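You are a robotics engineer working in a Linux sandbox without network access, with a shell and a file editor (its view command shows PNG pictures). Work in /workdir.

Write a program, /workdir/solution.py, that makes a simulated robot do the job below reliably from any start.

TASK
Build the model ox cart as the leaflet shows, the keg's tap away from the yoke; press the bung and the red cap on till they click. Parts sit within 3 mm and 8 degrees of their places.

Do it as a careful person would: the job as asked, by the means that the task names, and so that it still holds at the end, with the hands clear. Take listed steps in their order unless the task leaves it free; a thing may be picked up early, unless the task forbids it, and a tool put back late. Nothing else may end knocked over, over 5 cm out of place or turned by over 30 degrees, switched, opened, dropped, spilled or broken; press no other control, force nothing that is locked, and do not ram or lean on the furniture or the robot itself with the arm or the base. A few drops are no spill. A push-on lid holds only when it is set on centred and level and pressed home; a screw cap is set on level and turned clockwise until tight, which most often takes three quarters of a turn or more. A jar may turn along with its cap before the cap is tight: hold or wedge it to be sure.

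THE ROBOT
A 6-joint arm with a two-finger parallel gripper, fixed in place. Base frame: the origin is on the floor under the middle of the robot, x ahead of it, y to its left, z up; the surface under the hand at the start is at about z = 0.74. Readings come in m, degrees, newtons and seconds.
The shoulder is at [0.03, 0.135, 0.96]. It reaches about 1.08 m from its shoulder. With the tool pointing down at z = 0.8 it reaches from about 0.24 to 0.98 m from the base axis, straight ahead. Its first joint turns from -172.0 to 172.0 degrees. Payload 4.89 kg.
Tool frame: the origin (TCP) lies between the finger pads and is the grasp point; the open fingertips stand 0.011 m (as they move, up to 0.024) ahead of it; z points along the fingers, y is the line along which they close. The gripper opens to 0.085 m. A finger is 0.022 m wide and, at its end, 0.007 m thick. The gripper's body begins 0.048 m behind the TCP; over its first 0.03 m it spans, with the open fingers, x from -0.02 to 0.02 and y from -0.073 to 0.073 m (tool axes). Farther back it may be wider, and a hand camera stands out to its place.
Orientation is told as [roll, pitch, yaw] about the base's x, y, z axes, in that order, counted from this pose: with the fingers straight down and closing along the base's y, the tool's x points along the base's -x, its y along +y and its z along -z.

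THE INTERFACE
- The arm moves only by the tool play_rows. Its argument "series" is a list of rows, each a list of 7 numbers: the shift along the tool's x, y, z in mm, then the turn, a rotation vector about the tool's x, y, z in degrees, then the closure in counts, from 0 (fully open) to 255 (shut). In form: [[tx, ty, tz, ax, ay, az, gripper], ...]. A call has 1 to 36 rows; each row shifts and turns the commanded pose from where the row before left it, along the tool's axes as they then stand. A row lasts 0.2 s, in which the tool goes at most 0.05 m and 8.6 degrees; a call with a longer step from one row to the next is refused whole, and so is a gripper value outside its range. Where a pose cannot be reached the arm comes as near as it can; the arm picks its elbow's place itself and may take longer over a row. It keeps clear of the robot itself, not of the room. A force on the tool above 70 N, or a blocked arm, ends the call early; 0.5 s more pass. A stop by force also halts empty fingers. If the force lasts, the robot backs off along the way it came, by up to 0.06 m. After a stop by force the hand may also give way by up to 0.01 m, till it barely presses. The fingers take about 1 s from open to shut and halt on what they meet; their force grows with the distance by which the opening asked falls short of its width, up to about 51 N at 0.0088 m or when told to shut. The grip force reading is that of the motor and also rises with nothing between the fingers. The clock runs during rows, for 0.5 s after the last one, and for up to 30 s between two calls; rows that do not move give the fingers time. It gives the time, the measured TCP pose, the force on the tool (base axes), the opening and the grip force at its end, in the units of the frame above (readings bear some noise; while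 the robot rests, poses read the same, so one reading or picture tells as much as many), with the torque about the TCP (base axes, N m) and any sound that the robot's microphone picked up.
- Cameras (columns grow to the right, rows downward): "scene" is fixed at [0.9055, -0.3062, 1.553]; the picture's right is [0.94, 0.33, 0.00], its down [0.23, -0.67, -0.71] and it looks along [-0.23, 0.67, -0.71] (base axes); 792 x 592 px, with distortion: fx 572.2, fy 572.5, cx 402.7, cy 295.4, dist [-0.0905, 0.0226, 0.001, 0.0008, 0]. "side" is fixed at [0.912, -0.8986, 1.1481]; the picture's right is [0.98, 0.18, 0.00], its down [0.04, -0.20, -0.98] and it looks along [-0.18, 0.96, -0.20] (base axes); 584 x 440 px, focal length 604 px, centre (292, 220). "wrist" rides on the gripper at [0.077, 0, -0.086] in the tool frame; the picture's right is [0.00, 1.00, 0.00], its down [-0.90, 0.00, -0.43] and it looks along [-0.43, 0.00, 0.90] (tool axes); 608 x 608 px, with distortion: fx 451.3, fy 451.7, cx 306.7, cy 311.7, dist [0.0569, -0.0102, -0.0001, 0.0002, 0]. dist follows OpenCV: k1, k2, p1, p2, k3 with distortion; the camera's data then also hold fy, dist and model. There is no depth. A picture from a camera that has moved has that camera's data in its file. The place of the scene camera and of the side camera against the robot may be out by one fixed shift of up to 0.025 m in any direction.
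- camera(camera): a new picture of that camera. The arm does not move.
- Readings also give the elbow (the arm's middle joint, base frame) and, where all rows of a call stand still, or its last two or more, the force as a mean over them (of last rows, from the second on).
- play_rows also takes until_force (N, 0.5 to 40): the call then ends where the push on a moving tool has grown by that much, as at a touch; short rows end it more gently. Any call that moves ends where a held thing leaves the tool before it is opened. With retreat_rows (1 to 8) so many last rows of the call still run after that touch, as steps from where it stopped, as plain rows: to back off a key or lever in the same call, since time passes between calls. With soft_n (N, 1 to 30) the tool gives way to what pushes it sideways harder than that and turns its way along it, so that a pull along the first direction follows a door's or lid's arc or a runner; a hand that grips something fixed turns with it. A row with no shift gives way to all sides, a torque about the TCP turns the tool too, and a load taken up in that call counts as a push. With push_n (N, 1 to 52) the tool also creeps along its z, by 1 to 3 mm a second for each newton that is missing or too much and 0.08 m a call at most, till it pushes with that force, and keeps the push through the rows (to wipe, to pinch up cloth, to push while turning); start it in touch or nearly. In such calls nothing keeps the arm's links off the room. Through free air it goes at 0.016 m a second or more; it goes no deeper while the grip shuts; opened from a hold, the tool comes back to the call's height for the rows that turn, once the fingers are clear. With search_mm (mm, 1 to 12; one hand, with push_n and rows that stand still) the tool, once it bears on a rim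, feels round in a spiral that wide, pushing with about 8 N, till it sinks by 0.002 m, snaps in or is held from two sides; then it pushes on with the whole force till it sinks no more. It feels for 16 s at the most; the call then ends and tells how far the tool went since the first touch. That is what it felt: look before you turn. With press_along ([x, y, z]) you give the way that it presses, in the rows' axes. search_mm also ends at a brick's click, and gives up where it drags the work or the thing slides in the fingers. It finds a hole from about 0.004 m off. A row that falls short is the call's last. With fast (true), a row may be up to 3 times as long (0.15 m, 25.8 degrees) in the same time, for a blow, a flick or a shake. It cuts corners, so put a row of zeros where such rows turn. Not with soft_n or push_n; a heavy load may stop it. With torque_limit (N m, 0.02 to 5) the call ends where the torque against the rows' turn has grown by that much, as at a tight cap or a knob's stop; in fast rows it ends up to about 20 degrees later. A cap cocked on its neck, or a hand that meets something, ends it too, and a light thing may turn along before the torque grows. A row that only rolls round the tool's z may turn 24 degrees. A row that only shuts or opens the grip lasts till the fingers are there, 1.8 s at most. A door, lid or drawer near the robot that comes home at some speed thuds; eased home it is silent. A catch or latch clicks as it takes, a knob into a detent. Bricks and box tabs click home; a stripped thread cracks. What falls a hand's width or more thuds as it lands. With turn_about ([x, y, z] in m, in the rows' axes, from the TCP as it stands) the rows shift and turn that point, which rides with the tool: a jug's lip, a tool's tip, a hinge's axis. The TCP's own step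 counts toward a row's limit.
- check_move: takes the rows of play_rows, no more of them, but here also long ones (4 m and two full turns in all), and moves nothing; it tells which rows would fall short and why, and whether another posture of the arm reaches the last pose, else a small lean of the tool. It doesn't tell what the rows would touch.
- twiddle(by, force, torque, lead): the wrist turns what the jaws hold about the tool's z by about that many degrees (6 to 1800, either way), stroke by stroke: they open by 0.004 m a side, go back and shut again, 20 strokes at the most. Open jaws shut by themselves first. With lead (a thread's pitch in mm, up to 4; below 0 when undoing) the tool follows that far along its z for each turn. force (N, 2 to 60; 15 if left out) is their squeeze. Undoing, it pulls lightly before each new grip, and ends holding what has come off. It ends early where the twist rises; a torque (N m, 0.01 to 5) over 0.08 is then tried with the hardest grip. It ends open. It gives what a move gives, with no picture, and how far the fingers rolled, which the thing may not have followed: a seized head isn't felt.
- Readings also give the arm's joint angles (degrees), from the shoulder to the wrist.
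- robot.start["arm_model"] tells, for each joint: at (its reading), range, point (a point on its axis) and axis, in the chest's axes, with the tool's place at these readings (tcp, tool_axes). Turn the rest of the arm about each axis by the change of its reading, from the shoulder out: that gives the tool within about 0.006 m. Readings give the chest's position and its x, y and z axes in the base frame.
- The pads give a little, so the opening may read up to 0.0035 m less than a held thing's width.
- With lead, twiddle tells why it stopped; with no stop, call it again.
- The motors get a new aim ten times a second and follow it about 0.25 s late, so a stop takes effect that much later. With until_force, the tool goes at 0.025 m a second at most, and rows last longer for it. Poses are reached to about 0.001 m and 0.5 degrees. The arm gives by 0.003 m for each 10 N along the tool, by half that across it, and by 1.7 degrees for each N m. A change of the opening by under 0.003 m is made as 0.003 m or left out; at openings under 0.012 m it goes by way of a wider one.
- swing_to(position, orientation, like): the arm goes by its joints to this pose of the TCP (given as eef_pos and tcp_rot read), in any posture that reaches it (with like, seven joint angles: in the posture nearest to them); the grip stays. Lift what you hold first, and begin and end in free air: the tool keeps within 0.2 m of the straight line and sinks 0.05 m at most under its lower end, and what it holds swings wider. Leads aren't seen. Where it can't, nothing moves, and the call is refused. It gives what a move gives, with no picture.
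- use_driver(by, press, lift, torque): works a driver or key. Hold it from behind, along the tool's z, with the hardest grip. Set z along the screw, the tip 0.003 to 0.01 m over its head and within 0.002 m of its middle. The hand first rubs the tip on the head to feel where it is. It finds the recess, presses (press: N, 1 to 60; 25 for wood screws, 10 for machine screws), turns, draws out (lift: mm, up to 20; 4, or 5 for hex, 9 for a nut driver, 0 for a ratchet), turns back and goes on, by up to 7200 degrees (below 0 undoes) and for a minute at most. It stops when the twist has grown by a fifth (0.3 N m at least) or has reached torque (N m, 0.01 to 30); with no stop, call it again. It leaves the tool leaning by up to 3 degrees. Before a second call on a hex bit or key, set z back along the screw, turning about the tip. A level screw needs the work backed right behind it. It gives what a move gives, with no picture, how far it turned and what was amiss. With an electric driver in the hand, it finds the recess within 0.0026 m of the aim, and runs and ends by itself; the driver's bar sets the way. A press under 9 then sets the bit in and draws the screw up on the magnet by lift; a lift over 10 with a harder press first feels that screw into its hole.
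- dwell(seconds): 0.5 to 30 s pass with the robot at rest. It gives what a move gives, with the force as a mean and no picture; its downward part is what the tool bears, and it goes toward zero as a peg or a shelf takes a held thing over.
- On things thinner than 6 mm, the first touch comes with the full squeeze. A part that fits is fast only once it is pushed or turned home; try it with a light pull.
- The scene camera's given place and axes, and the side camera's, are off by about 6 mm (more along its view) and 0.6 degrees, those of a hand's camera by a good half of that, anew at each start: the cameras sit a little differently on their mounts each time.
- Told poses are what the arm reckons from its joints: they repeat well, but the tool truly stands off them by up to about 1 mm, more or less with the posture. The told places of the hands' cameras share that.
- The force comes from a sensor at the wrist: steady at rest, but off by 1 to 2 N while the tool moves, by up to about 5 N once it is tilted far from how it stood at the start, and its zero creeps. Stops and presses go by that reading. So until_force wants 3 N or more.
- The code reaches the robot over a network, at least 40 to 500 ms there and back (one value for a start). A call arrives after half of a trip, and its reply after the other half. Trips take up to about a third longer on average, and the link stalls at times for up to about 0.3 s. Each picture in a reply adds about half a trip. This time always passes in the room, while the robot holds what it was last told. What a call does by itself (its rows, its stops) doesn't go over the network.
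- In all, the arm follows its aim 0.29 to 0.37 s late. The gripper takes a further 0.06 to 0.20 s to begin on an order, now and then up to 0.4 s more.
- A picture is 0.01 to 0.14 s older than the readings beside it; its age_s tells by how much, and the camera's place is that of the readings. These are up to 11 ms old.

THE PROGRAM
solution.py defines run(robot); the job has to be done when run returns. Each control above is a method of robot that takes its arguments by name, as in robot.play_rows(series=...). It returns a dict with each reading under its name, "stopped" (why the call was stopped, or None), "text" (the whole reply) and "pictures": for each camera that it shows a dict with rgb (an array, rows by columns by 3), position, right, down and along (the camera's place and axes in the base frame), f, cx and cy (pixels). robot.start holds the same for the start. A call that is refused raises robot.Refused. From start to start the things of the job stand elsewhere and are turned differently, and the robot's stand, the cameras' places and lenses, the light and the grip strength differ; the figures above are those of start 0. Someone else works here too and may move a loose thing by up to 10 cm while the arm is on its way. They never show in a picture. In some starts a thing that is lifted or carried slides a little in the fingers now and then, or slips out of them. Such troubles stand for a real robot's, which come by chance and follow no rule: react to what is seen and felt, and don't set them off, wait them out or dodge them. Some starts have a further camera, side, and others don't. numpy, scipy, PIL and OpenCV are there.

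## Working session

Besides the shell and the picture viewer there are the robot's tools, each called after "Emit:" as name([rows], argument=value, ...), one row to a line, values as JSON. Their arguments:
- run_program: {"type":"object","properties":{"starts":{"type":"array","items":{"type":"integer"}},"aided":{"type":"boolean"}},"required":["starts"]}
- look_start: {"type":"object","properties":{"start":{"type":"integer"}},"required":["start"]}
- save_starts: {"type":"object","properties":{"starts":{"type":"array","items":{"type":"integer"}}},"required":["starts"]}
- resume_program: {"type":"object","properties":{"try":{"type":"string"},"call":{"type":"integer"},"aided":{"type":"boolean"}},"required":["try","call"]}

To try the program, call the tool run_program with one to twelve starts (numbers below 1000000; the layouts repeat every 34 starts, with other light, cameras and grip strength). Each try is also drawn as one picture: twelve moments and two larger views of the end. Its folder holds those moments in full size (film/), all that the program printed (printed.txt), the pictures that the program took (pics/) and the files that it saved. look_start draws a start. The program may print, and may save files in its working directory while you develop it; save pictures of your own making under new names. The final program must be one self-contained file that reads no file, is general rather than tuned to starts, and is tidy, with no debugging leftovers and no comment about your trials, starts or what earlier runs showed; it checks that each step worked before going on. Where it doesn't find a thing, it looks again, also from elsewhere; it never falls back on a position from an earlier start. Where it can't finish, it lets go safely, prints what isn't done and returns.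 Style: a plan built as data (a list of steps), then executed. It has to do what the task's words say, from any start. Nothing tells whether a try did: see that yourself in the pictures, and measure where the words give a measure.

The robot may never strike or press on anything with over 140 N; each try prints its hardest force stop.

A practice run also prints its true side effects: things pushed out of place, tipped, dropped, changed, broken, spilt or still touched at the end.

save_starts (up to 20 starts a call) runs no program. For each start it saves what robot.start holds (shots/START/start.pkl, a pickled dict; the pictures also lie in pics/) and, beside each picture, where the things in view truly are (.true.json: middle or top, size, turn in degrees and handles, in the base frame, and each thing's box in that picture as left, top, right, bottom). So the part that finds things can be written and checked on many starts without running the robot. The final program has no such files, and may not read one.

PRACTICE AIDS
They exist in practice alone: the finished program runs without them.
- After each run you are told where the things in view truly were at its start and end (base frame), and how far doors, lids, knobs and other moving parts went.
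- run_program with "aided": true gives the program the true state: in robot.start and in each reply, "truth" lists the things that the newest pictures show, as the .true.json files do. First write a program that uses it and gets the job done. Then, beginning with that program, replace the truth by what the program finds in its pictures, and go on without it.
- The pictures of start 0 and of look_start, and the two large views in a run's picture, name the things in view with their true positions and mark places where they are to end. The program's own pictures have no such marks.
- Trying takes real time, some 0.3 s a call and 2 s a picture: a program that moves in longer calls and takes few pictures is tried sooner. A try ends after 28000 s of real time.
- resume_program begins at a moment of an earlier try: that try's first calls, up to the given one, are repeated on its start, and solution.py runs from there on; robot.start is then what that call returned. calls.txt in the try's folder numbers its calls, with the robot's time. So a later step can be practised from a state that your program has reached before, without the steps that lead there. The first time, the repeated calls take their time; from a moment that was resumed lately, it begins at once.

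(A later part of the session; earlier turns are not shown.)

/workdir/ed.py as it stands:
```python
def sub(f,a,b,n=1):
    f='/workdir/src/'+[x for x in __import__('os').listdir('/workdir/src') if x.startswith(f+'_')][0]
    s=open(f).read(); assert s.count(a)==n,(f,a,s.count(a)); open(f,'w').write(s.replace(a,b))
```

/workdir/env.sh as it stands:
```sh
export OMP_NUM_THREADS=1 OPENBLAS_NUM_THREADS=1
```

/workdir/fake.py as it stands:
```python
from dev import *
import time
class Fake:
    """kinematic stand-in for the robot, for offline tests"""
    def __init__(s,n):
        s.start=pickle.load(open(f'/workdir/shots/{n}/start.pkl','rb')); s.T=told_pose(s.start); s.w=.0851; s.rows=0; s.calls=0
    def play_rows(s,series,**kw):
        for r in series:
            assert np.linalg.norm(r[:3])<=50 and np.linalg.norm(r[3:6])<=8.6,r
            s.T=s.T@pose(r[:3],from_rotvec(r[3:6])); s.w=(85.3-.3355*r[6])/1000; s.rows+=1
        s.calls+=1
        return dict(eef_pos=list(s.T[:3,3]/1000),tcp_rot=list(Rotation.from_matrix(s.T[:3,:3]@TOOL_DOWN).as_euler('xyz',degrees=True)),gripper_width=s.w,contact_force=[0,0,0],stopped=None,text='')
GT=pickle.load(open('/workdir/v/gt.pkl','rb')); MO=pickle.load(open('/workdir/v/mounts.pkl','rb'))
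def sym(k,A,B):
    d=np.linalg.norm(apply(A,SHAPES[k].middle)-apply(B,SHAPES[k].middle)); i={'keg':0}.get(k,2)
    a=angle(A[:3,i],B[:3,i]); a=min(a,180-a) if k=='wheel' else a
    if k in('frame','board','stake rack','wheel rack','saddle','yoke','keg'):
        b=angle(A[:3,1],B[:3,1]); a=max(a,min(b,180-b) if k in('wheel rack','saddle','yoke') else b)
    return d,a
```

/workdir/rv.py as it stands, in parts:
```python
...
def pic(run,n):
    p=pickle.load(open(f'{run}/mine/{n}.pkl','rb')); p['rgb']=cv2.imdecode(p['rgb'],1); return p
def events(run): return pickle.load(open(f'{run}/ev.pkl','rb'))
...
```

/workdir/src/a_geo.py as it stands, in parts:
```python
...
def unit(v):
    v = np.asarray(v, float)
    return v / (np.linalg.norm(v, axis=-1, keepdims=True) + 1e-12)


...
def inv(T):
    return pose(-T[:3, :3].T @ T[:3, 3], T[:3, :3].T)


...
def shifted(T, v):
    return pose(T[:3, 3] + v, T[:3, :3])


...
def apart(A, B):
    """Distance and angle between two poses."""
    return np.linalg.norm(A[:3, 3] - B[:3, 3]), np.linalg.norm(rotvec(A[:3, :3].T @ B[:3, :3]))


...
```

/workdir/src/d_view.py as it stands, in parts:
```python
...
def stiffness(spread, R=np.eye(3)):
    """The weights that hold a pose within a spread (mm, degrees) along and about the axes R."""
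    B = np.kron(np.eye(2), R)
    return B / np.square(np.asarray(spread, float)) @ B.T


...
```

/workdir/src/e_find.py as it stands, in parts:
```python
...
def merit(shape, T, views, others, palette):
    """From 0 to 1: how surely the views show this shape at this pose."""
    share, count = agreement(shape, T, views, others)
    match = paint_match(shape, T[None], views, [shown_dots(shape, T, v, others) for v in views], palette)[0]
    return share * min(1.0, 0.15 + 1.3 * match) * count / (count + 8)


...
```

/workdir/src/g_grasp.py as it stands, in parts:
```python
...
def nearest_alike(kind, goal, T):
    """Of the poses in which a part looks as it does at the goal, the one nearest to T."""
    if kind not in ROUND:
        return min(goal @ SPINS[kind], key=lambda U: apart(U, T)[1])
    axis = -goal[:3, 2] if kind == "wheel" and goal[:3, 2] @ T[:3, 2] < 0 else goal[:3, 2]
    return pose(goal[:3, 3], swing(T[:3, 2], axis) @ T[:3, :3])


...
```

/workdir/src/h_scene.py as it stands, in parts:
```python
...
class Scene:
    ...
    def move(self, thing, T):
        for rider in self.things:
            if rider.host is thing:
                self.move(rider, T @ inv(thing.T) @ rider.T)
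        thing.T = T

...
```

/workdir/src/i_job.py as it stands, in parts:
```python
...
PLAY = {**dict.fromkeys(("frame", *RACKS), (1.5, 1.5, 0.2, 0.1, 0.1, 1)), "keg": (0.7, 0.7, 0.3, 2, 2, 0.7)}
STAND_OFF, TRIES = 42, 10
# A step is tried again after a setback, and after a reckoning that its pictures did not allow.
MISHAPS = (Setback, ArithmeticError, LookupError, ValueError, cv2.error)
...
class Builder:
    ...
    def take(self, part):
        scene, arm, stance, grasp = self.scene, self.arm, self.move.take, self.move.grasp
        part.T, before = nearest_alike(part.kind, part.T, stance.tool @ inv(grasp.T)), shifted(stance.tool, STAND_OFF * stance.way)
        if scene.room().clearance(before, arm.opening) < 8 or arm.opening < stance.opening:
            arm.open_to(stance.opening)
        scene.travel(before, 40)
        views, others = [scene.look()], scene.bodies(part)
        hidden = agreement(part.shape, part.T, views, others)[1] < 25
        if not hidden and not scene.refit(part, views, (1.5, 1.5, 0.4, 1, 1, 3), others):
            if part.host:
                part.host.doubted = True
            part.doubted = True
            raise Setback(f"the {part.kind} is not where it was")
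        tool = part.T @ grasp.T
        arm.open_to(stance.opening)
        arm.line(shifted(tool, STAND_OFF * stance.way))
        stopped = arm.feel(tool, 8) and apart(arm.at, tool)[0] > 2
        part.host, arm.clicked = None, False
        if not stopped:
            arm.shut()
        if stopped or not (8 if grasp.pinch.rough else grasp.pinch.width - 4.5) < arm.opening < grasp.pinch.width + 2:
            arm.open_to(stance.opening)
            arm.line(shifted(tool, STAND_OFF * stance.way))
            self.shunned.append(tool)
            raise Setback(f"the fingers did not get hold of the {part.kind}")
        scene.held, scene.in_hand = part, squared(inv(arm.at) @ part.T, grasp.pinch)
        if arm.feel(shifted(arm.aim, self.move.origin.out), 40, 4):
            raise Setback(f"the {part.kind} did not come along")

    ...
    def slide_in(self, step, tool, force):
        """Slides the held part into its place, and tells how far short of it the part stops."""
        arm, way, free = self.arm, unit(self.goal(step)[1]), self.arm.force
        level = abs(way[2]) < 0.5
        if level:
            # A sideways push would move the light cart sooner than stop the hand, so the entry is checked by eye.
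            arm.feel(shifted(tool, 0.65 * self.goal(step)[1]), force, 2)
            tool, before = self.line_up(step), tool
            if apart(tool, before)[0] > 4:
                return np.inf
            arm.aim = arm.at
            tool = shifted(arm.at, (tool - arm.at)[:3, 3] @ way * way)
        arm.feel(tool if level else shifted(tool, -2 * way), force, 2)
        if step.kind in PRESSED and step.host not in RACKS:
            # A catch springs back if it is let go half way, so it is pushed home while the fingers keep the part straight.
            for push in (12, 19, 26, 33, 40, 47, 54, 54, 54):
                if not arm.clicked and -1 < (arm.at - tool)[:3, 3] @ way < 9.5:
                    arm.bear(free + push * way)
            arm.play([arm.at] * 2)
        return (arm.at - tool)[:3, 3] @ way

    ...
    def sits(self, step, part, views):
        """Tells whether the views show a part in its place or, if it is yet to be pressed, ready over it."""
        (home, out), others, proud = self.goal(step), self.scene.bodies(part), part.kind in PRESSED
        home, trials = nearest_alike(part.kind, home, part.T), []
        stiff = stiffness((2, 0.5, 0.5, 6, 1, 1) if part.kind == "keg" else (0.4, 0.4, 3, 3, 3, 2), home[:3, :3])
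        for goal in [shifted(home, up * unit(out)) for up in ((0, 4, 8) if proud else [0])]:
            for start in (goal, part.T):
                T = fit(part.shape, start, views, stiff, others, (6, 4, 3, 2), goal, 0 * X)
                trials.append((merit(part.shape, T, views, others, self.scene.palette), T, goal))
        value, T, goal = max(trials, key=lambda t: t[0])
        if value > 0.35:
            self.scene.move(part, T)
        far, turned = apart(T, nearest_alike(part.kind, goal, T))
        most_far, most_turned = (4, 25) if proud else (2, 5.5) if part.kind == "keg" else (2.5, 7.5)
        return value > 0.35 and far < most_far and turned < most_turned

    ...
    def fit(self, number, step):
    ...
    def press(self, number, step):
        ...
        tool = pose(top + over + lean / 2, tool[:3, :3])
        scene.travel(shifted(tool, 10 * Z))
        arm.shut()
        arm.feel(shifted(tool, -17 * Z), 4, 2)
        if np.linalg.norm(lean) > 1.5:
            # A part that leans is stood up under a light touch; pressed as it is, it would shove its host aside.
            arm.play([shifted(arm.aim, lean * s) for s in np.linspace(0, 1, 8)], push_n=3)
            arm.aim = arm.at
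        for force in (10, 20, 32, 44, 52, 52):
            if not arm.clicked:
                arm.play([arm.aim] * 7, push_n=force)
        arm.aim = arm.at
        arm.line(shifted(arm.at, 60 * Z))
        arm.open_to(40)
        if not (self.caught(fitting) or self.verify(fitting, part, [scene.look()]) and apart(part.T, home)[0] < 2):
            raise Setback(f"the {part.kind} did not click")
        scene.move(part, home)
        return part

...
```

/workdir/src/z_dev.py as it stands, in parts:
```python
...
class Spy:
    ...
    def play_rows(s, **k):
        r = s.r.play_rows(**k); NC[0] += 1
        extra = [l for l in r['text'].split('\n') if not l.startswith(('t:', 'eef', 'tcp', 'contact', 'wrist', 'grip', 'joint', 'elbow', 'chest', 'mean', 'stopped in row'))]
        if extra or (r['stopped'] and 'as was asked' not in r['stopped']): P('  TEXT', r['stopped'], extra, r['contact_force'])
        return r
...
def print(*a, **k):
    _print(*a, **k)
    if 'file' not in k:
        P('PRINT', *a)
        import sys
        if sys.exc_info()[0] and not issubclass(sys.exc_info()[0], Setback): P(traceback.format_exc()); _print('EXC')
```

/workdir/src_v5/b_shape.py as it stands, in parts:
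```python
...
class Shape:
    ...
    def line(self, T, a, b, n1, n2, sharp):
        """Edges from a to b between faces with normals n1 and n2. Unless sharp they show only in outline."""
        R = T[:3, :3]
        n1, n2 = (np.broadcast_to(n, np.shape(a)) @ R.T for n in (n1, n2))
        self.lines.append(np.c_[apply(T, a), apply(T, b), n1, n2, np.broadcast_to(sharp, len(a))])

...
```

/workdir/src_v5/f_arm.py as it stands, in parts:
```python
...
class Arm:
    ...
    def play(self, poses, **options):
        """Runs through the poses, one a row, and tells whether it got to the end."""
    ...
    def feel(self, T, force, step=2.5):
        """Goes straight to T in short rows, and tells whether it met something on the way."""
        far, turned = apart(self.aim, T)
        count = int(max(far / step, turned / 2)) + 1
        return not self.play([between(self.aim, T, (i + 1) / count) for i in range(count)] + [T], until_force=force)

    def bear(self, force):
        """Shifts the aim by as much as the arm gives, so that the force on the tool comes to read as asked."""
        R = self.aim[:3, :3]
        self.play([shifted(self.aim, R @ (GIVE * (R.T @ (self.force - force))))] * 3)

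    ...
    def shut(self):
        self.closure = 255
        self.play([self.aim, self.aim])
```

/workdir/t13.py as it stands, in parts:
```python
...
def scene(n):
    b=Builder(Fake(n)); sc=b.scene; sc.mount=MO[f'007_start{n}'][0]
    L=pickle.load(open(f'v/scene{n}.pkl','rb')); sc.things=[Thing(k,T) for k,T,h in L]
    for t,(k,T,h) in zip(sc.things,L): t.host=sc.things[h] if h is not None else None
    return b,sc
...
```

View /workdir/v/a.png

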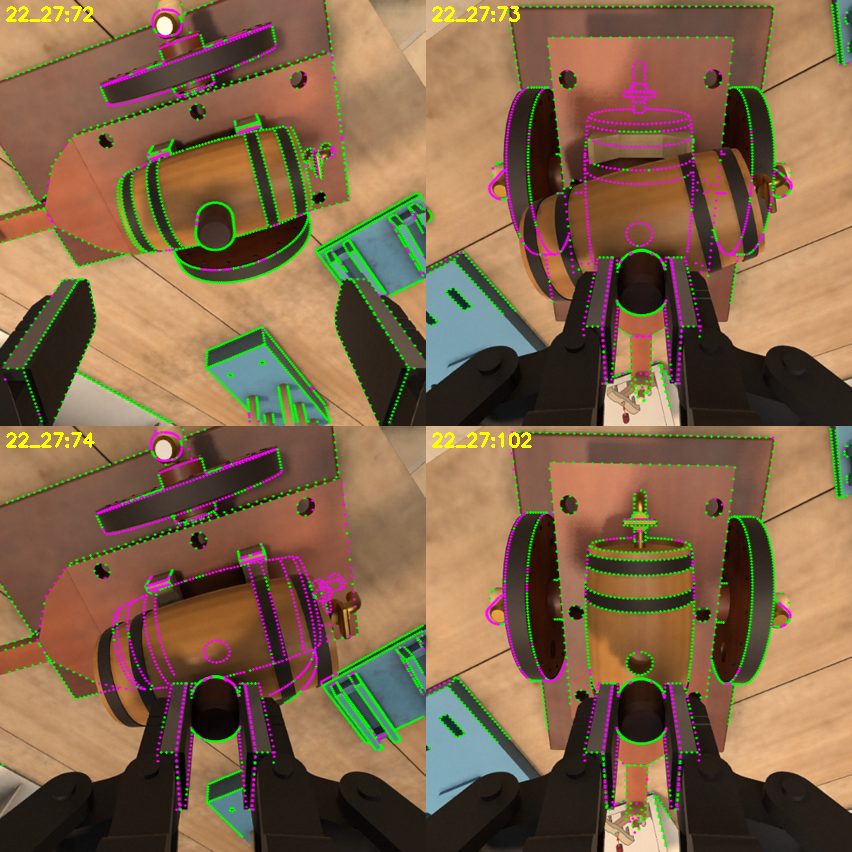

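```bash
cd /workdir && . ./env.sh; cat tr.py; grep -h "sits keg\|sits bung\|bear\|push" runs/022_start19/log.txt | cut -c1-150 | head -24; cat > t48.py <<'E'
from rv import *
for run in sorted(glob.glob('/workdir/runs/02[12]_start*'))+sorted(glob.glob('/workdir/runs/017_start*')):
    out=[]
    for e in events(run):
        th=e['things']; F=[T for k,T,h in th if k=='frame']; K=[(T,h) for k,T,h in th if k=='keg']
        if F and K and K[0][1] is not None and e['tag'] in('sits',):
            D=inv(F[0])@K[0][0]; s=f"{D[0,3]+45:.1f},{D[1,3]:.1f}"
            if not out or out[-1][1]!=s: out.append((e['pic'],s))
    print(run[14:],' '.join(f'p{a}:{b}' for a,b in out[:7]))
E
python t48.py
```

```text
# tr.py run kind pic0 pic1 : truth of a kind in frame coordinates over pictures
from rv import *
run=getrun(sys.argv[1]); kind=sys.argv[2]; a,b_=map(int,sys.argv[3:5])
e=[e for e in events(run) if e['pic']<=a][-1]; b,sc=restore(run,e); F=sc.all('frame')[0].T
seen={}
for n in range(a,b_+1):
    p=pickle.load(open(f'{run}/mine/{n}.pkl','rb'))
    for t in p['truth'] or []:
        if kind in t['name']:
            c=t['centre']; key=(t['name'],tuple(np.round(np.array(c)*200)))
            if key not in seen: seen[key]=[t,c]
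            seen[key].append(n)
for k,v in seen.items(): print(k[0],np.round(v[1],3),'frame',apply(inv(F),1000*np.array(v[1])).round(),{x:v[0][x] for x in v[0] if x in('yaw','tilt')},v[2:][:14])
[362 p91 1245s]   sits keg True 0.92 [-1.82  0.47  0.33] [ 0.03 -0.07  0.26]
[401 p100 1329s]   bear [-1.5 -1.2 12.9] [ 0.    0.3  -0.9   0.16  0.12  0.1 ] [-2.3 -2.3  9.9]
[402 p100 1331s]   bear [-1.51 -1.2  19.9 ] [-0.1   0.8  -0.2   0.3  -0.06 -0.09] [-1.8 -3.3 16.7]
[403 p100 1333s]   bear [-1.51 -1.2  26.9 ] [-0.3   0.2  -0.5   0.07 -0.25 -0.09] [-1.1 -3.1 23.8]
[404 p100 1336s]   bear [-1.51 -1.2  33.9 ] [ 0.3  -0.4  -1.6   0.25  0.   -0.02] [-0.9 -1.9 27.7]
[405 p100 1338s]   bear [-1.51 -1.2  40.9 ] [-0.2  1.  -4.5  0.   0.   0. ] [-0.2 -2.2 28.4]
[406 p100 1340s]   bear [-1.51 -1.2  47.9 ] [-0.2   0.2  -2.8   0.05 -0.06  0.04] [-0.9 -6.4 37.7]
[410 p101 1349s]   sits bung True 0.88 [-0.3   0.11  4.91] [-0.8  -1.31 -0.  ]
[413 p102 1353s]   sits bung True 0.91 [0.01 0.17 5.36] [-0.48 -5.72  0.  ]
[417 p102 1361s]   push 3 [ 0.6 -1.9 -0.1] [-0.1  1.3  2.6]
[418 p102 1364s]   push 10 [-0.1  0.6 -0.3] [-1.4  0.4 10.5]
[419 p102 1367s]   push 20 [ 0.3  0.1 -0.4] [-1.   0.9 18. ]
[420 p102 1371s]   push 32 [ 0.5  0.4 -1.1] [-2.  0. 32.]
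[421 p102 1375s]   push 44 [ 0.1  0.  -4.5] [-3.1 -2.1 42.6]
[433 p106 1396s]   sits keg False 0.89 [-3.45 -0.01  0.42] [ 0.52 -0.02  0.24]
[439 p109 1413s]   sits keg False 0.89 [-3.49  0.05  0.61] [-0.53 -0.12  0.25]
[462 p115 1477s]   sits keg True 0.92 [-0.88 -0.77  0.42] [-4.57 -0.21  0.08]
[472 p119 1501s]   sits keg True 0.89 [-0.59 -0.73  0.51] [ 0.14 -0.05  0.18]
[618 p150 1965s]   sits keg True 0.9 [-0.61 -0.76  0.3 ] [ 0.56 -0.18  0.11]
021_start19 
021_start20 p216:0.7,-0.3 p216:0.9,-0.4 p423:-2.9,-0.4 p426:-3.1,-0.4 p436:0.0,-0.0 p436:0.1,-0.1 p479:0.3,-0.1
021_start22 
021_start23 p246:-0.2,-0.2 p246:-0.2,-0.1
021_start25 p220:-0.2,0.2 p220:-0.2,0.1
021_start26 p210:0.1,0.6 p210:0.2,1.2
022_start16 p73:-0.5,-0.3 p73:-0.1,-0.3 p102:-0.3,-0.3
022_start19 p101:-2.8,-1.3 p102:-2.6,-0.7 p106:-3.5,-0.0 p109:-3.5,0.0 p119:-0.9,-0.8 p119:-0.6,-0.7 p150:-0.6,-0.8
022_start23 p81:0.1,0.8 p81:0.5,0.6 p110:0.5,0.7
022_start25 p66:0.4,-0.2 p66:-0.8,0.2 p95:-0.8,0.1
022_start27 p66:0.2,-1.2 p67:0.1,-0.6 p69:0.2,-0.5 p103:2.0,0.5 p104:2.2,0.8 p108:1.3,0.6
022_start28 p66:0.3,0.6 p67:2.4,1.4 p71:2.0,1.1 p74:1.8,1.0 p84:0.6,0.2 p84:0.6,-0.0 p113:0.3,0.2
022_start30 p73:-0.4,-1.4 p74:-0.6,-1.2 p78:-0.9,-1.2
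022_start31 p69:1.0,-0.2 p69:-0.2,-0.3 p98:-0.0,-0.4
017_start10 p64:-0.6,-0.1 p68:-0.5,-0.2
017_start11 
017_start12 p65:-1.6,0.0 p66:-2.0,0.1 p70:-0.7,0.7
017_start13 p70:-0.8,0.8 p74:-0.6,-0.0 p74:-0.6,0.0 p104:-0.5,0.1
017_start14 p64:-1.1,-0.4 p68:-0.6,-0.3
017_start15 p64:1.0,-0.8 p68:1.4,-0.6 p98:1.2,-0.5 p98:1.2,-0.6
017_start18 p80:0.3,-1.0 p81:0.3,-0.9 p85:2.0,-1.2 p88:2.0,-1.3 p98:0.0,0.0 p98:0.1,0.1 p128:-0.0,0.1
017_start4 
017_start6 p60:-1.3,-0.6 p64:-1.1,-0.4 p94:-1.0,-0.2 p94:-1.0,-0.3
017_start8 p68:0.0,1.8 p69:0.3,2.0 p70:1.2,1.5 p72:1.2,1.3 p73:1.2,1.1 p77:0.6,0.9 p107:0.7,0.8
```

```bash
cd /workdir && . ./env.sh; cat > t49.py <<'E'
from rv import *
import re
for run in sorted(glob.glob('/workdir/runs/02[12]_start*'))+sorted(glob.glob('/workdir/runs/017_start*')):
    for l in open(run+'/log.txt'):
        m=re.match(r'\[\d+ p(\d+) .*sits (bung|cap) (.*)',l)
        if m:
            tr=pic(run,int(m[1]))['truth'] or []
            t=[(t.get('tilt'),round(t['centre'][2],4)) for t in tr if m[2] in t['name']]
            print(run[14:],m[1],m[2],re.sub(' +',' ',m[3]),t)
E
python t49.py
```

```text
022_start19 101 bung True 0.88 [-0.3 0.11 4.91] [-0.8 -1.31 -0. ] [(2, 0.918)]
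022_start19 102 bung True 0.91 [0.01 0.17 5.36] [-0.48 -5.72 0. ] [(2, 0.918)]
022_start27 66 bung True 0.89 [-0.06 0.2 5.35] [-1.66 -2.11 -0. ] [(4, 0.918)]
022_start27 67 bung False 0.93 [-0.03 0.21 5.28] [-2.06 -6.94 0. ] [(4, 0.918)]
022_start27 69 bung False 0.94 [-0.75 -0.1 5. ] [-0.31 -4.09 0. ] [(4, 0.918)]
022_start27 103 bung True 0.93 [-0.38 -0.15 3.31] [ 0.67 -1.89 0. ] [(5, 0.918)]
022_start27 104 bung True 0.92 [-0.38 -0.13 3.35] [ 0.76 -1.88 0. ] [(5, 0.918)]
022_start28 66 bung True 0.84 [-0.51 0.93 5.84] [ 3.47 -6.23 -0. ] [(8, 0.918)]
022_start28 67 bung True 0.92 [-0.25 -0.73 6.43] [ 5.28 -4.77 -0. ] [(8, 0.918)]
022_start30 73 bung True 0.79 [-0.44 -0.24 5.41] [-2.67 -6.86 -0. ] [(7, 0.918)]
022_start30 74 bung True 0.83 [-0.25 0.11 7.24] [-0.56 -6.42 -0. ] [(7, 0.918)]
017_start10 64 bung True 0.92 [ 0.05 0.03 -0.03] [-0.05 1.61 0. ] [(0, 0.913)]
017_start10 68 bung True 0.94 [ 0.41 -0.03 0.04] [-0.3 1.47 0. ] [(0, 0.913)]
017_start10 94 cap True 0.84 [ 0.22 -0.07 0.22] [-0.02 1.67 0. ] []
017_start10 98 bung True 0.95 [-0.11 -0.02 0.11] [ 0.15 -0.31 0. ] [(0, 0.913)]
017_start10 98 cap True 0.91 [-0.05 0.19 1.14] [0.36 0.5 0. ] []
017_start12 65 bung True 0.83 [0.31 0.27 3.12] [0.41 1.52 0. ] [(3, 0.918)]
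017_start12 66 bung True 0.91 [0.06 0.09 5.32] [0.62 3.96 0. ] [(3, 0.918)]
017_start12 70 bung True 0.93 [ 0.04 0.12 -0.39] [-0.48 0.53 0. ] [(1, 0.913)]
017_start13 70 bung True 0.85 [-0.27 0.01 0.26] [-0.1 0.3 0. ] [(1, 0.913)]
017_start13 74 bung True 0.85 [0.01 0.05 0.16] [ 0.85 -0.53 0. ] [(1, 0.913)]
017_start13 100 cap True 0.92 [ 0.22 -0.02 0.72] [0.22 0.01 0. ] []
017_start13 104 bung True 0.88 [-0.08 0.06 0.24] [ 0.37 -0.74 0. ] [(1, 0.913)]
017_start13 104 cap True 0.92 [ 0.18 -0.19 1.1 ] [-0.43 0. -0. ] []
017_start14 64 bung True 0.89 [-0.08 -0.05 0.05] [0.3 0.68 0. ] [(1, 0.913)]
017_start14 68 bung True 0.96 [-0.01 0. 0.16] [0.14 0.72 0. ] [(1, 0.913)]
017_start15 64 bung True 0.91 [-0.07 0. 0.3 ] [-0.38 0.09 0. ] [(0, 0.913)]
017_start15 68 bung True 0.94 [ 0.32 -0.01 -0.03] [0.24 0.84 0. ] [(0, 0.913)]
017_start15 94 cap True 0.91 [ 0.13 -0.03 0.67] [ 0.34 0.18 -0. ] []
017_start15 98 bung True 0.97 [ 0.62 0.01 -0.02] [-0.05 1.79 0. ] [(0, 0.913)]
017_start15 98 cap True 0.95 [0.06 0.13 0.98] [-0.34 -0.18 0. ] []
017_start18 80 bung True 0.5 [-0.12 0.09 -0.3 ] [ 0.73 -0.04 0. ] [(6, 0.918)]
017_start18 81 bung True 0.44 [-0.35 0.16 0.76] [-0.7 -4.42 0. ] [(6, 0.918)]
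017_start18 98 bung True 0.95 [ 0.08 -0.03 -0.05] [ 0.04 -0.09 -0. ] [(0, 0.913)]
017_start18 124 cap True 0.9 [0.18 0.35 1.13] [ 0.47 -2.69 -0. ] []
017_start18 128 bung True 0.93 [ 0.13 0.05 -0.06] [ 0.54 -0.12 -0. ] [(0, 0.913)]
017_start18 128 cap True 0.95 [0. 0.05 1.03] [ 1.05 -0.53 0. ] []
017_start6 60 bung True 0.93 [-0.05 0.01 -0.01] [-0.02 1.48 0. ] [(0, 0.913)]
017_start6 64 bung True 0.91 [ 0.03 -0.04 0.06] [ 0.21 0.18 -0. ] [(0, 0.913)]
017_start6 90 cap True 0.88 [ 0.08 -0. 0.5 ] [ 0.7 -0.27 0. ] []
017_start6 94 bung True 0.9 [ 0.34 -0.02 0.02] [ 0.21 0.71 -0. ] [(0, 0.913)]
017_start6 94 cap True 0.89 [-0.02 0.15 1.11] [ 0.77 0.28 -0. ] []
017_start8 68 bung True 0.51 [-0.2 0.1 1.14] [ 1.88 -6.16 0. ] [(18, 0.918)]
017_start8 69 bung True 0.42 [-0.37 0.3 4.81] [ 0.99 -6.59 0. ] [(18, 0.918)]
017_start8 70 bung False 0.45 [-0.59 -0.1 4.08] [-0.62 -4.89 -0. ] [(19, 0.918)]
017_start8 72 bung False 0.83 [-2.07 -0.18 4.64] [ 0.33 -17.71 -0. ] [(19, 0.918)]
017_start8 73 bung True 0.91 [-1.72 0.36 2.51] [ -3.07 -19.58 -0. ] [(19, 0.918)]
017_start8 77 bung True 0.9 [-0.12 0.08 -0.36] [ 0.36 -0.25 0. ] [(0, 0.913)]
017_start8 103 cap True 0.91 [ 0.09 -0.17 0.37] [-0.02 1.34 -0. ] []
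017_start8 107 bung True 0.91 [-0.55 0.01 -0.35] [-0.03 -0.69 0. ] [(0, 0.913)]
017_start8 107 cap True 0.95 [-0.09 0.3 1.28] [-0.27 -0.48 -0. ] []
```

```bash
cd /workdir && . ./env.sh; cp -r src src_v6; cat > e9.py <<'E'
from ed import sub
sub('i','''        home, trials = nearest_alike(part.kind, home, part.T), []
        stiff = stiffness((2, 0.5, 0.5, 6, 1, 1) if part.kind == "keg" else (0.4, 0.4, 3, 3, 3, 2), home[:3, :3])
        for goal in [shifted(home, up * unit(out)) for up in ((0, 4, 8) if proud else [0])]:
            for start in (goal, part.T):
                T = fit(part.shape, start, views, stiff, others, (6, 4, 3, 2), goal, 0 * X)
                trials.append((merit(part.shape, T, views, others, self.scene.palette), T, goal))
        value, T, goal = max(trials, key=lambda t: t[0])
        if value > 0.35:
            self.scene.move(part, T)
        far, turned = apart(T, nearest_alike(part.kind, goal, T))
''','''        home, trials = nearest_alike(part.kind, home, part.T), []
        goals = [shifted(home, up * unit(out)) for up in ((0, 4, 8) if proud else [0])]
        stiff = stiffness((2, 0.5, 0.5, 6, 1, 1) if part.kind == "keg" else (0.4, 0.4, 3, 3, 3, 2), home[:3, :3])
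        for goal in goals:
            for start in (goal, part.T):
                T = fit(part.shape, start, views, stiff, others, (6, 4, 3, 2), goal, 0 * X)
                trials.append((merit(part.shape, T, views, others, self.scene.palette), T))
        value, T = max(trials, key=lambda t: t[0])
        if value > 0.35:
            self.scene.move(part, T)
        far, turned = min(apart(T, nearest_alike(part.kind, goal, T)) for goal in goals)
''')
sub('i','''            for push in (12, 19, 26, 33, 40, 47, 54, 54, 54):
                if not arm.clicked and -1 < (arm.at - tool)[:3, 3] @ way < 9.5:''','''            for push in PUSHES:
                if not arm.clicked and 0.7 < (arm.at - tool)[:3, 3] @ way < 9.5:''')
sub('i','''STAND_OFF, TRIES = 42, 10
''','''PUSHES = (12, 19, 26, 33, 40, 47, 54, 54, 54)
STAND_OFF, TRIES = 42, 10
''')
sub('i','''        arm.shut()
        arm.feel(shifted(tool, -17 * Z), 4, 2)
''','''        arm.shut()
        free = arm.force
        arm.feel(shifted(tool, -17 * Z), 4, 2)
''')
sub('i','''        for force in (10, 20, 32, 44, 52, 52):
            if not arm.clicked:
                arm.play([arm.aim] * 7, push_n=force)
        arm.aim = arm.at
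        arm.line(shifted(arm.at, 60 * Z))
''','''        for push in PUSHES:
            if not arm.clicked:
                arm.bear(free + push * Z)
        arm.play([arm.at] * 2)
        arm.line(shifted(arm.at, 60 * Z))
''')
sub('z',"'mean', 'stopped in row'))]","'mean', 'stopped in row', 'stops so far'))]")
E
python e9.py && python build.py; cat src/g_grasp.py
```

```text
2318 lines


# ---------------------------------------------------------------- choosing grasps

# The fingers close along axis on a width about centre, their tips one of the depths beyond it, at one of the leans.
# A rough pinch leaves open how the part lies in the fingers, so it only serves to fetch a part from an awkward place.
Pinch = namedtuple("Pinch", "centre axis width depths cost leans rough", defaults=[range(0, 360, 15), False])
Grasp = namedtuple("Grasp", "T pinch cost")
Stance = namedtuple("Stance", "cost tool way opening")
Move = namedtuple("Move", "cost grasp take put origin site")

LIFT = 30 * Z
STEEP, BACKWARD = (0, 15, 30, 37.5, 45, 52.5, 60, 75, 90), (105, 120, 135, 150)


def askew(z, diameter, length, skews):
    """Rough pinches, not square to its axis, of a cylinder whose middle is at z."""
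    return [Pinch((0, 0, z), turn(X, sign * skew) @ Y, round(np.abs(heading(skew)) @ (diameter, length, 0)), (3.5, 2.2),
                  7 + min(skew, 90 - skew) / 10, range(45, 136, 15), True) for skew in skews for sign in (-1, 1)]


PINCHES = {
    "wheel": [Pinch((0, 44, 0), Z, 12, (14,), 0, [180]), Pinch((0, 0, 11), Y, 28, (3,), 4, STEEP)],
    "pin": [Pinch((0, 0, z), Y, 13, (5, 3.5), (z - 9.5) / 4, STEEP) for z in (9.5, 12, 14.5, 16)]
    + [Pinch((0, 0, 9.5), Y, 13, (3.5,), 2, BACKWARD), Pinch((0, 0, -1), Z, 42, (4, 3), 5, [0])]
    + askew(9.5, 13, 18, (12, 25, 40)) + askew(-1, 4, 42, [78]),
    "bung": [Pinch((0, 0, z), Y, 18, (5, 3.5), (z - 8.5) / 4, STEEP) for z in (8.5, 11, 13.5)]
    + [Pinch((0, 0, z), Y, 18, (3.5,), 4 - z / 3.5, (*BACKWARD, 180)) for z in (7, 3)] + [Pinch((0, 0, 4.5), Z, 25, (5, 3.5), 3, [0])]
    + askew(7.5, 18, 15, (15, 30, 45)) + askew(5, 13, 24, (60, 75)),
    "cap": [Pinch((0, 0, 7.5), Y, 18, (5, 3.5), 0, (*STEEP, *BACKWARD, 180)), Pinch((0, 0, 11.5), Y, 18, (3.5,), 3, STEEP),
            Pinch((0, 0, 10), Z, 20, (4,), 5, [0])] + askew(8, 18, 14, (20, 45)),
    "stake": [Pinch((0, 0, 63), Y, 12.2, (10, 5, 3.5), 0, STEEP), Pinch((0, 0, 40), Y, 12.5, (5, 3.5), 3, STEEP + BACKWARD),
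              Pinch((0, 0, 12), Y, 13, (3.5,), 5, (60, 90, 120))],
    "saddle": [Pinch((0, 0, 6), X, 14, (4,), 0), Pinch((0, 18, 7), X, 14, (5,), 1.5),
               Pinch((0, 0, 10), Y, 58, (7, 4), 2), Pinch((0, 0, -1.5), Z, 19, (4,), 5)],
    "yoke": [Pinch((0, 0, 7), X, 20, (4.5,), 0), Pinch((0, 45, 11), X, 20, (7,), 3), Pinch((0, 45, 11), Z, 14, (6, 4), 5),
             Pinch((0, 0, 7), Z, 14, (6, 4), 5), Pinch((0, 70, 6.5), Z, 14.5, (6,), 8, rough=True)],
    "keg": [Pinch((0, 0, 0), turn(X, roll) @ Y, 57, (12, 6), 0.7 * (roll % 22.5 > 0)) for roll in np.arange(0, 180, 11.25)]
    + [Pinch((-27, 0, 0), turn(X, roll) @ Y, 55.5, (8,), 4) for roll in np.arange(0, 180, 22.5)],
}

# The turns about its own z axis after which a part looks as before.
ROUND = ("wheel", "pin", "bung", "cap", "stake")
SPINS = {kind: np.array([pose(R=turn(Z, a)) for a in range(0, 360, 15 if kind in ROUND else 360 if kind == "keg" else 180)])
         for kind in PINCHES}
SPINS["wheel"] = np.r_[SPINS["wheel"], SPINS["wheel"] @ pose(R=turn(X, 180))]


def nearest_alike(kind, goal, T):
    """Of the poses in which a part looks as it does at the goal, the one nearest to T."""
    if kind not in ROUND:
        return min(goal @ SPINS[kind], key=lambda U: apart(U, T)[1])
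    axis = -goal[:3, 2] if kind == "wheel" and goal[:3, 2] @ T[:3, 2] < 0 else goal[:3, 2]
    return pose(goal[:3, 3], swing(T[:3, 2], axis) @ T[:3, :3])


@functools.cache
def grasps(kind):
    """The tool poses, in a part's own frame, at which the fingers fit round it."""
    found, part = [], Room(None, [(SHAPES[kind], np.eye(4))])
    for pinch in PINCHES[kind]:
        first = np.cross(pinch.axis, X if abs(pinch.axis[0]) < 0.5 else -Y)
        for lean in pinch.leans:
            z = turn(pinch.axis, lean) @ first
            for (rank, depth), aside in itertools.product(enumerate(pinch.depths), (0, -3.8, 3.8, -7.5, 7.5)):
                R = axes(z, pinch.axis)
                T = pose(pinch.centre + R @ (aside, 0, depth - fingertip(pinch.width)), R)
                if part.gap(hand_shape(round(pinch.width + 6)), T, 2) > 0.5:
                    cost = pinch.cost + 0.5 * rank + abs(aside) / 7
                    found += [Grasp(T, pinch, cost), Grasp(T @ pose(R=turn(Z, 180)), pinch, cost)]
    return found, np.array([g.T for g in found]), np.array([g.cost for g in found])


class Site:
    """A part's pose at which the hand takes it or lets it go.

    out is the shift that frees the part from there, shunned lists tool poses that have not worked, and step is the
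    step that fits the part there, if it is not just put down.
    """

    def __init__(self, room, kind, T, out=LIFT, shunned=(), step=None):
        self.room, self.kind, self.T, self.out, self.step, self.known = room, kind, T, out, step, {}
        self.part = kind not in ROUND and Room(None, [(SHAPES[kind], T)])
        if kind in ROUND and abs(T[2, 2]) < 0.97:
            T = pose(T[:3, 3], axes(T[:3, 2], np.cross(Z, T[:3, 2])))
        all_grasps, from_tool, _ = grasps(kind)
        self.spun = T @ SPINS[kind]
        upward = self.spun[:, 2] @ from_tool
        widths, rough = np.array([(g.pinch.width + 4.5, g.pinch.rough) for g in all_grasps]).T[..., None]
        lowest = upward @ (0, 0, 0, 1) + fingertip(widths) * upward[..., 2] - 11 * np.abs(upward[..., 0]) \
            - (widths / 2 + 7.5) * np.abs(upward[..., 1])
        possible = (upward[..., 2] < -0.42) & (lowest > TABLE + 0.5)
        possible &= (rough == 0) | (np.abs(upward[..., 1]) < 0.27) & (abs(T[2, 2]) < 0.5)
        numbers, spins = np.nonzero(possible)
        tools = self.spun[spins] @ from_tool[numbers]
        costs = room.kinematics.strain(tools) + 3 * np.maximum(tools[:, 2, :3] @ (-0.67, 0, 0.74) + 0.5, 0)
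        for tool in shunned:
            costs += 4 * ((tools[:, :3, :3] * tool[:3, :3]).sum((1, 2)) > 2.9)
        self.costs = np.full(possible.shape, np.inf, np.float32)
        self.costs[possible] = costs
        self.least = self.costs.min(1)

    def stance(self, number, width):
        """The best way to stand at the part with one of its grasps, or None."""
        if number not in self.known:
            found = []
            for i in np.argsort(self.costs[number]):
                if self.costs[number, i] >= min([np.inf] + [s.cost - 0.3 for s in found]):
                    break
                found += self.tried(self.spun[i] @ grasps(self.kind)[1][number], self.costs[number, i], width)
            self.known[number] = min(found, key=lambda s: s.cost, default=None)
            self.least[number] = min([np.inf] + [s.cost for s in found])
        return self.known[number]

    def tried(self, tool, cost, width):
        def least(poses, opening):
            found = np.inf
            for T in poses:
                found = min(found, self.room.clearance(T, opening))
                if found < 0.9:
                    break
            return found

        shut = least([tool, shifted(tool, self.out), shifted(tool, self.out / 2)], width)
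        if shut >= 0.9:
            upward = unit(Z - tool[2, 1] * tool[:3, 1])
            for extra, (play, way) in enumerate(itertools.product((11, 7, 4.5), (upward, -tool[:3, 2]))):
                poses = [shifted(tool, s * way) for s in (0, 12, 26, 42)]
                if self.part and any(self.part.gap(hand_shape(round(width + play)), T, 2) < 0.5 for T in poses[1:]):
                    continue
                opened = least(poses, width + play)
                if opened >= 0.9:
                    tight = max(0, 1 - min(shut, opened) / 6)
                    return [Stance(cost + 0.5 * extra + 2.5 * tight ** 2, tool, way, width + play)]
        return []


def shared_grasp(here, there, patience=300):
    """The best move from one site to another with one grasp, or None."""
    all_grasps, _, costs = grasps(here.kind)
    bounds, best = costs + here.least + there.least, None
    for number in np.argsort(bounds):
        if bounds[number] >= (best.cost - 0.5 if best else np.inf) or not patience:
            break
        grasp = all_grasps[number]
        a = here.stance(number, grasp.pinch.width)
        b = a and there.stance(number, grasp.pinch.width)
        patience -= bool(a)
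        if b and (not best or grasp.cost + a.cost + b.cost < best.cost):
            best = Move(grasp.cost + a.cost + b.cost, grasp, a, b, here, there)
    return best


def first_move(start, stops, ends, patience=200):
    """The first move of the easiest way from a site to one of the ends, with regrasps at any of the stops.

    Moves are priced by a guess until they are on the best way, and only then worked out.
    """
    sites, base, moves = [start, *stops, *ends], grasps(start.kind)[2], {}
    ease = np.array([np.exp(-2 * site.least - base) for site in sites], np.float32)
    costs = 2.5 - np.log(ease @ ease.T + 1e-30) / 2
    for _ in range(patience):
        efforts = np.where(costs < 30, 3 + costs + costs ** 2 / 20, np.inf) + [5 * bool(site.step) for site in sites]
        to_go = np.r_[np.full(1 + len(stops), np.inf), np.zeros(len(ends))]
        for _ in range(6):
            to_go = np.minimum(to_go, (efforts + to_go).min(1))
        if to_go[0] == np.inf:
            return None
        way = [0]
        while way[-1] <= len(stops):
            way.append(np.argmin(efforts[way[-1]] + to_go))
        leg = next((leg for leg in [tuple(way[-2:]), *zip(way, way[1:])] if leg not in moves), None)
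        if not leg:
            return moves[0, way[1]]
        moves[leg] = shared_grasp(sites[leg[0]], sites[leg[1]])
        for i in leg:
            ease[i] = np.exp(-2 * sites[i].least - base)
            costs[i] = costs[:, i] = 2.5 - np.log(ease @ ease[i] + 1e-30) / 2
        for leg, move in moves.items():
            costs[leg] = move.cost if move else np.inf


# ---------------------------------------------------------------- getting a part out of a corner

# From start the tool goes by shift, with the part in a rough pinch or, if the opening is 0, ahead of the shut fingers.
Nudge = namedtuple("Nudge", "cost start opening shift")

SLANTS = [turn(Z, yaw) @ turn(Y, tilt) @ TOOL_DOWN @ turn(Z, roll) for yaw in range(0, 360, 10)
          for tilt in (0, 20, 35, 45, 52, 58, 64, 70) for roll in (0, 90, 180, 270) if not roll or tilt in (20, 35)]


def openness(places, bodies):
    """Up to 1: how much room there is for the hand above some places, and how well it reaches them."""
    cone = np.mean([gaps(places + up * Z, bodies, 0.75 * up) / (0.75 * up) for up in (12, 28, 55, 80, 110)], 0)
    return cone - np.maximum(np.linalg.norm(places[:, :2], axis=1) - 920, 0) / 400


class Corner:
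    """Finds ways to slide a part into the open. inside tells how far places lie within the known part of the table."""

    def __init__(self, room, shape, T, inside):
        self.room, self.part, self.points = room, Room(None, [(shape, T)]), apply(T, np.r_[shape.dots, shape.cloud])
        self.foot, self.ways = self.under(apply(T, shape.dots.mean(0)), self.points[:, 2].min() + 6), []
        snug = min(room.gap(shape, shifted(T, 3 * Z)), 0.5) - 1
        for way in map(heading, range(0, 360, 15)):
            places = [self.foot]
            while len(places) < 13 and places[-1][2] == self.foot[2]:
                shift = 10 * len(places) * way
                if inside(self.foot + shift) < min(inside(self.foot), 20) or room.gap(shape, shifted(T, shift + 3 * Z)) < snug:
                    break
                places.append(self.under(self.foot + shift, self.foot[2] + 1))
            gains = 40 * openness(np.array(places), room.bodies) - np.arange(len(places)) / 10
            if gains.max() > gains[0] + 1:
                self.ways.append((way, gains[:gains.argmax() + 1] - gains[0]))

    def under(self, point, top):
        levels = footholds(point[None, :2], self.room.bodies)[:, 2]
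        return np.r_[point[:2], max([TABLE, *levels[levels < top]])]

    def stand(self, point, R, opening):
        """The tool pose with the fingertips just off the ground below a point."""
        height = self.foot[2] + 2.5 + np.abs(R[2]) @ (11, 7.5 + opening / 2, 0)
        return pose(np.r_[point[:2], height] - fingertip(0.7 * opening) * R[:, 2], R)

    def slide(self, cost, start, opening, way, gains):
        """The best nudge, if any, from a start along one of the ways."""
        shifts = [(10 * n + 4 * (n > 0 and not opening)) * way for n in range(len(gains))]
        free = list(itertools.takewhile(lambda gap: gap > 1.2, (self.room.clearance(shifted(start, s), opening) for s in shifts)))
        n = np.argmax([0, *gains[1:len(free)]])
        return [Nudge(cost - gains[n] + 4 / min(free[:n + 1]), start, opening, shifts[n])] if gains[n] > 1 else []

    def pushes(self, R):
        found = []
        for (way, gains), aside in itertools.product(self.ways, (0, 6, -6)):
            start = self.stand(self.foot + aside * np.cross(Z, way), R, 0)
            while (gap := self.part.gap(hand_shape(0), start, 4)) < 3:
                start = shifted(start, (gap - 5) * way)
            found += self.slide(2 + abs(aside) / 4, start, 0, way, gains)
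        return found

    def drags(self, R):
        found = []
        for point in [self.foot, *self.points[np.argmax(self.points[:, :2] @ circle(1, 6).T, 0)] * 0.6 + 0.4 * self.foot]:
            x, y, z = apply(inv(self.stand(point, R, 20)), self.points).T
            between_pads = (np.abs(x) < 13) & (z < fingertip(20) + 2)
            if ((np.abs(x) < 9) & (z < fingertip(20) - 3)).any():
                lo, hi = y[between_pads].min(), y[between_pads].max()
                opening = round(hi - lo + 6)
                start = self.stand(point + (lo + hi) / 2 * R[:, 1], R, min(opening, 85))
                if opening < 75 and self.room.clearance(start, opening) > 1.2 and self.part.gap(hand_shape(opening), start, 2) > 1:
                    cost = np.linalg.norm((point - self.foot)[:2]) / 20
                    found += [nudge for way, gains in self.ways for nudge in self.slide(cost, start, opening, way, gains)]
        return found

    def nudges(self):
        """Some of the best nudges, the best first."""
        tools, found = [self.stand(self.foot, R, 0) for R in SLANTS], []
        strains = self.room.kinematics.strain(np.array(tools))
        for number in np.argsort(strains)[:np.isfinite(strains).sum() if self.ways else 0]:
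            if self.room.gap(hand_shape(0), tools[number]) > -6:
                R = SLANTS[number]
                some = self.pushes(R) + (self.drags(R) if abs(R[2, 1]) < 0.01 else [])
                found += [n._replace(cost=n.cost + strains[number]) for n in sorted(some, key=lambda n: n.cost)[:2]]
            if len(found) > 60:
                break
        return sorted(found, key=lambda nudge: nudge.cost)
```

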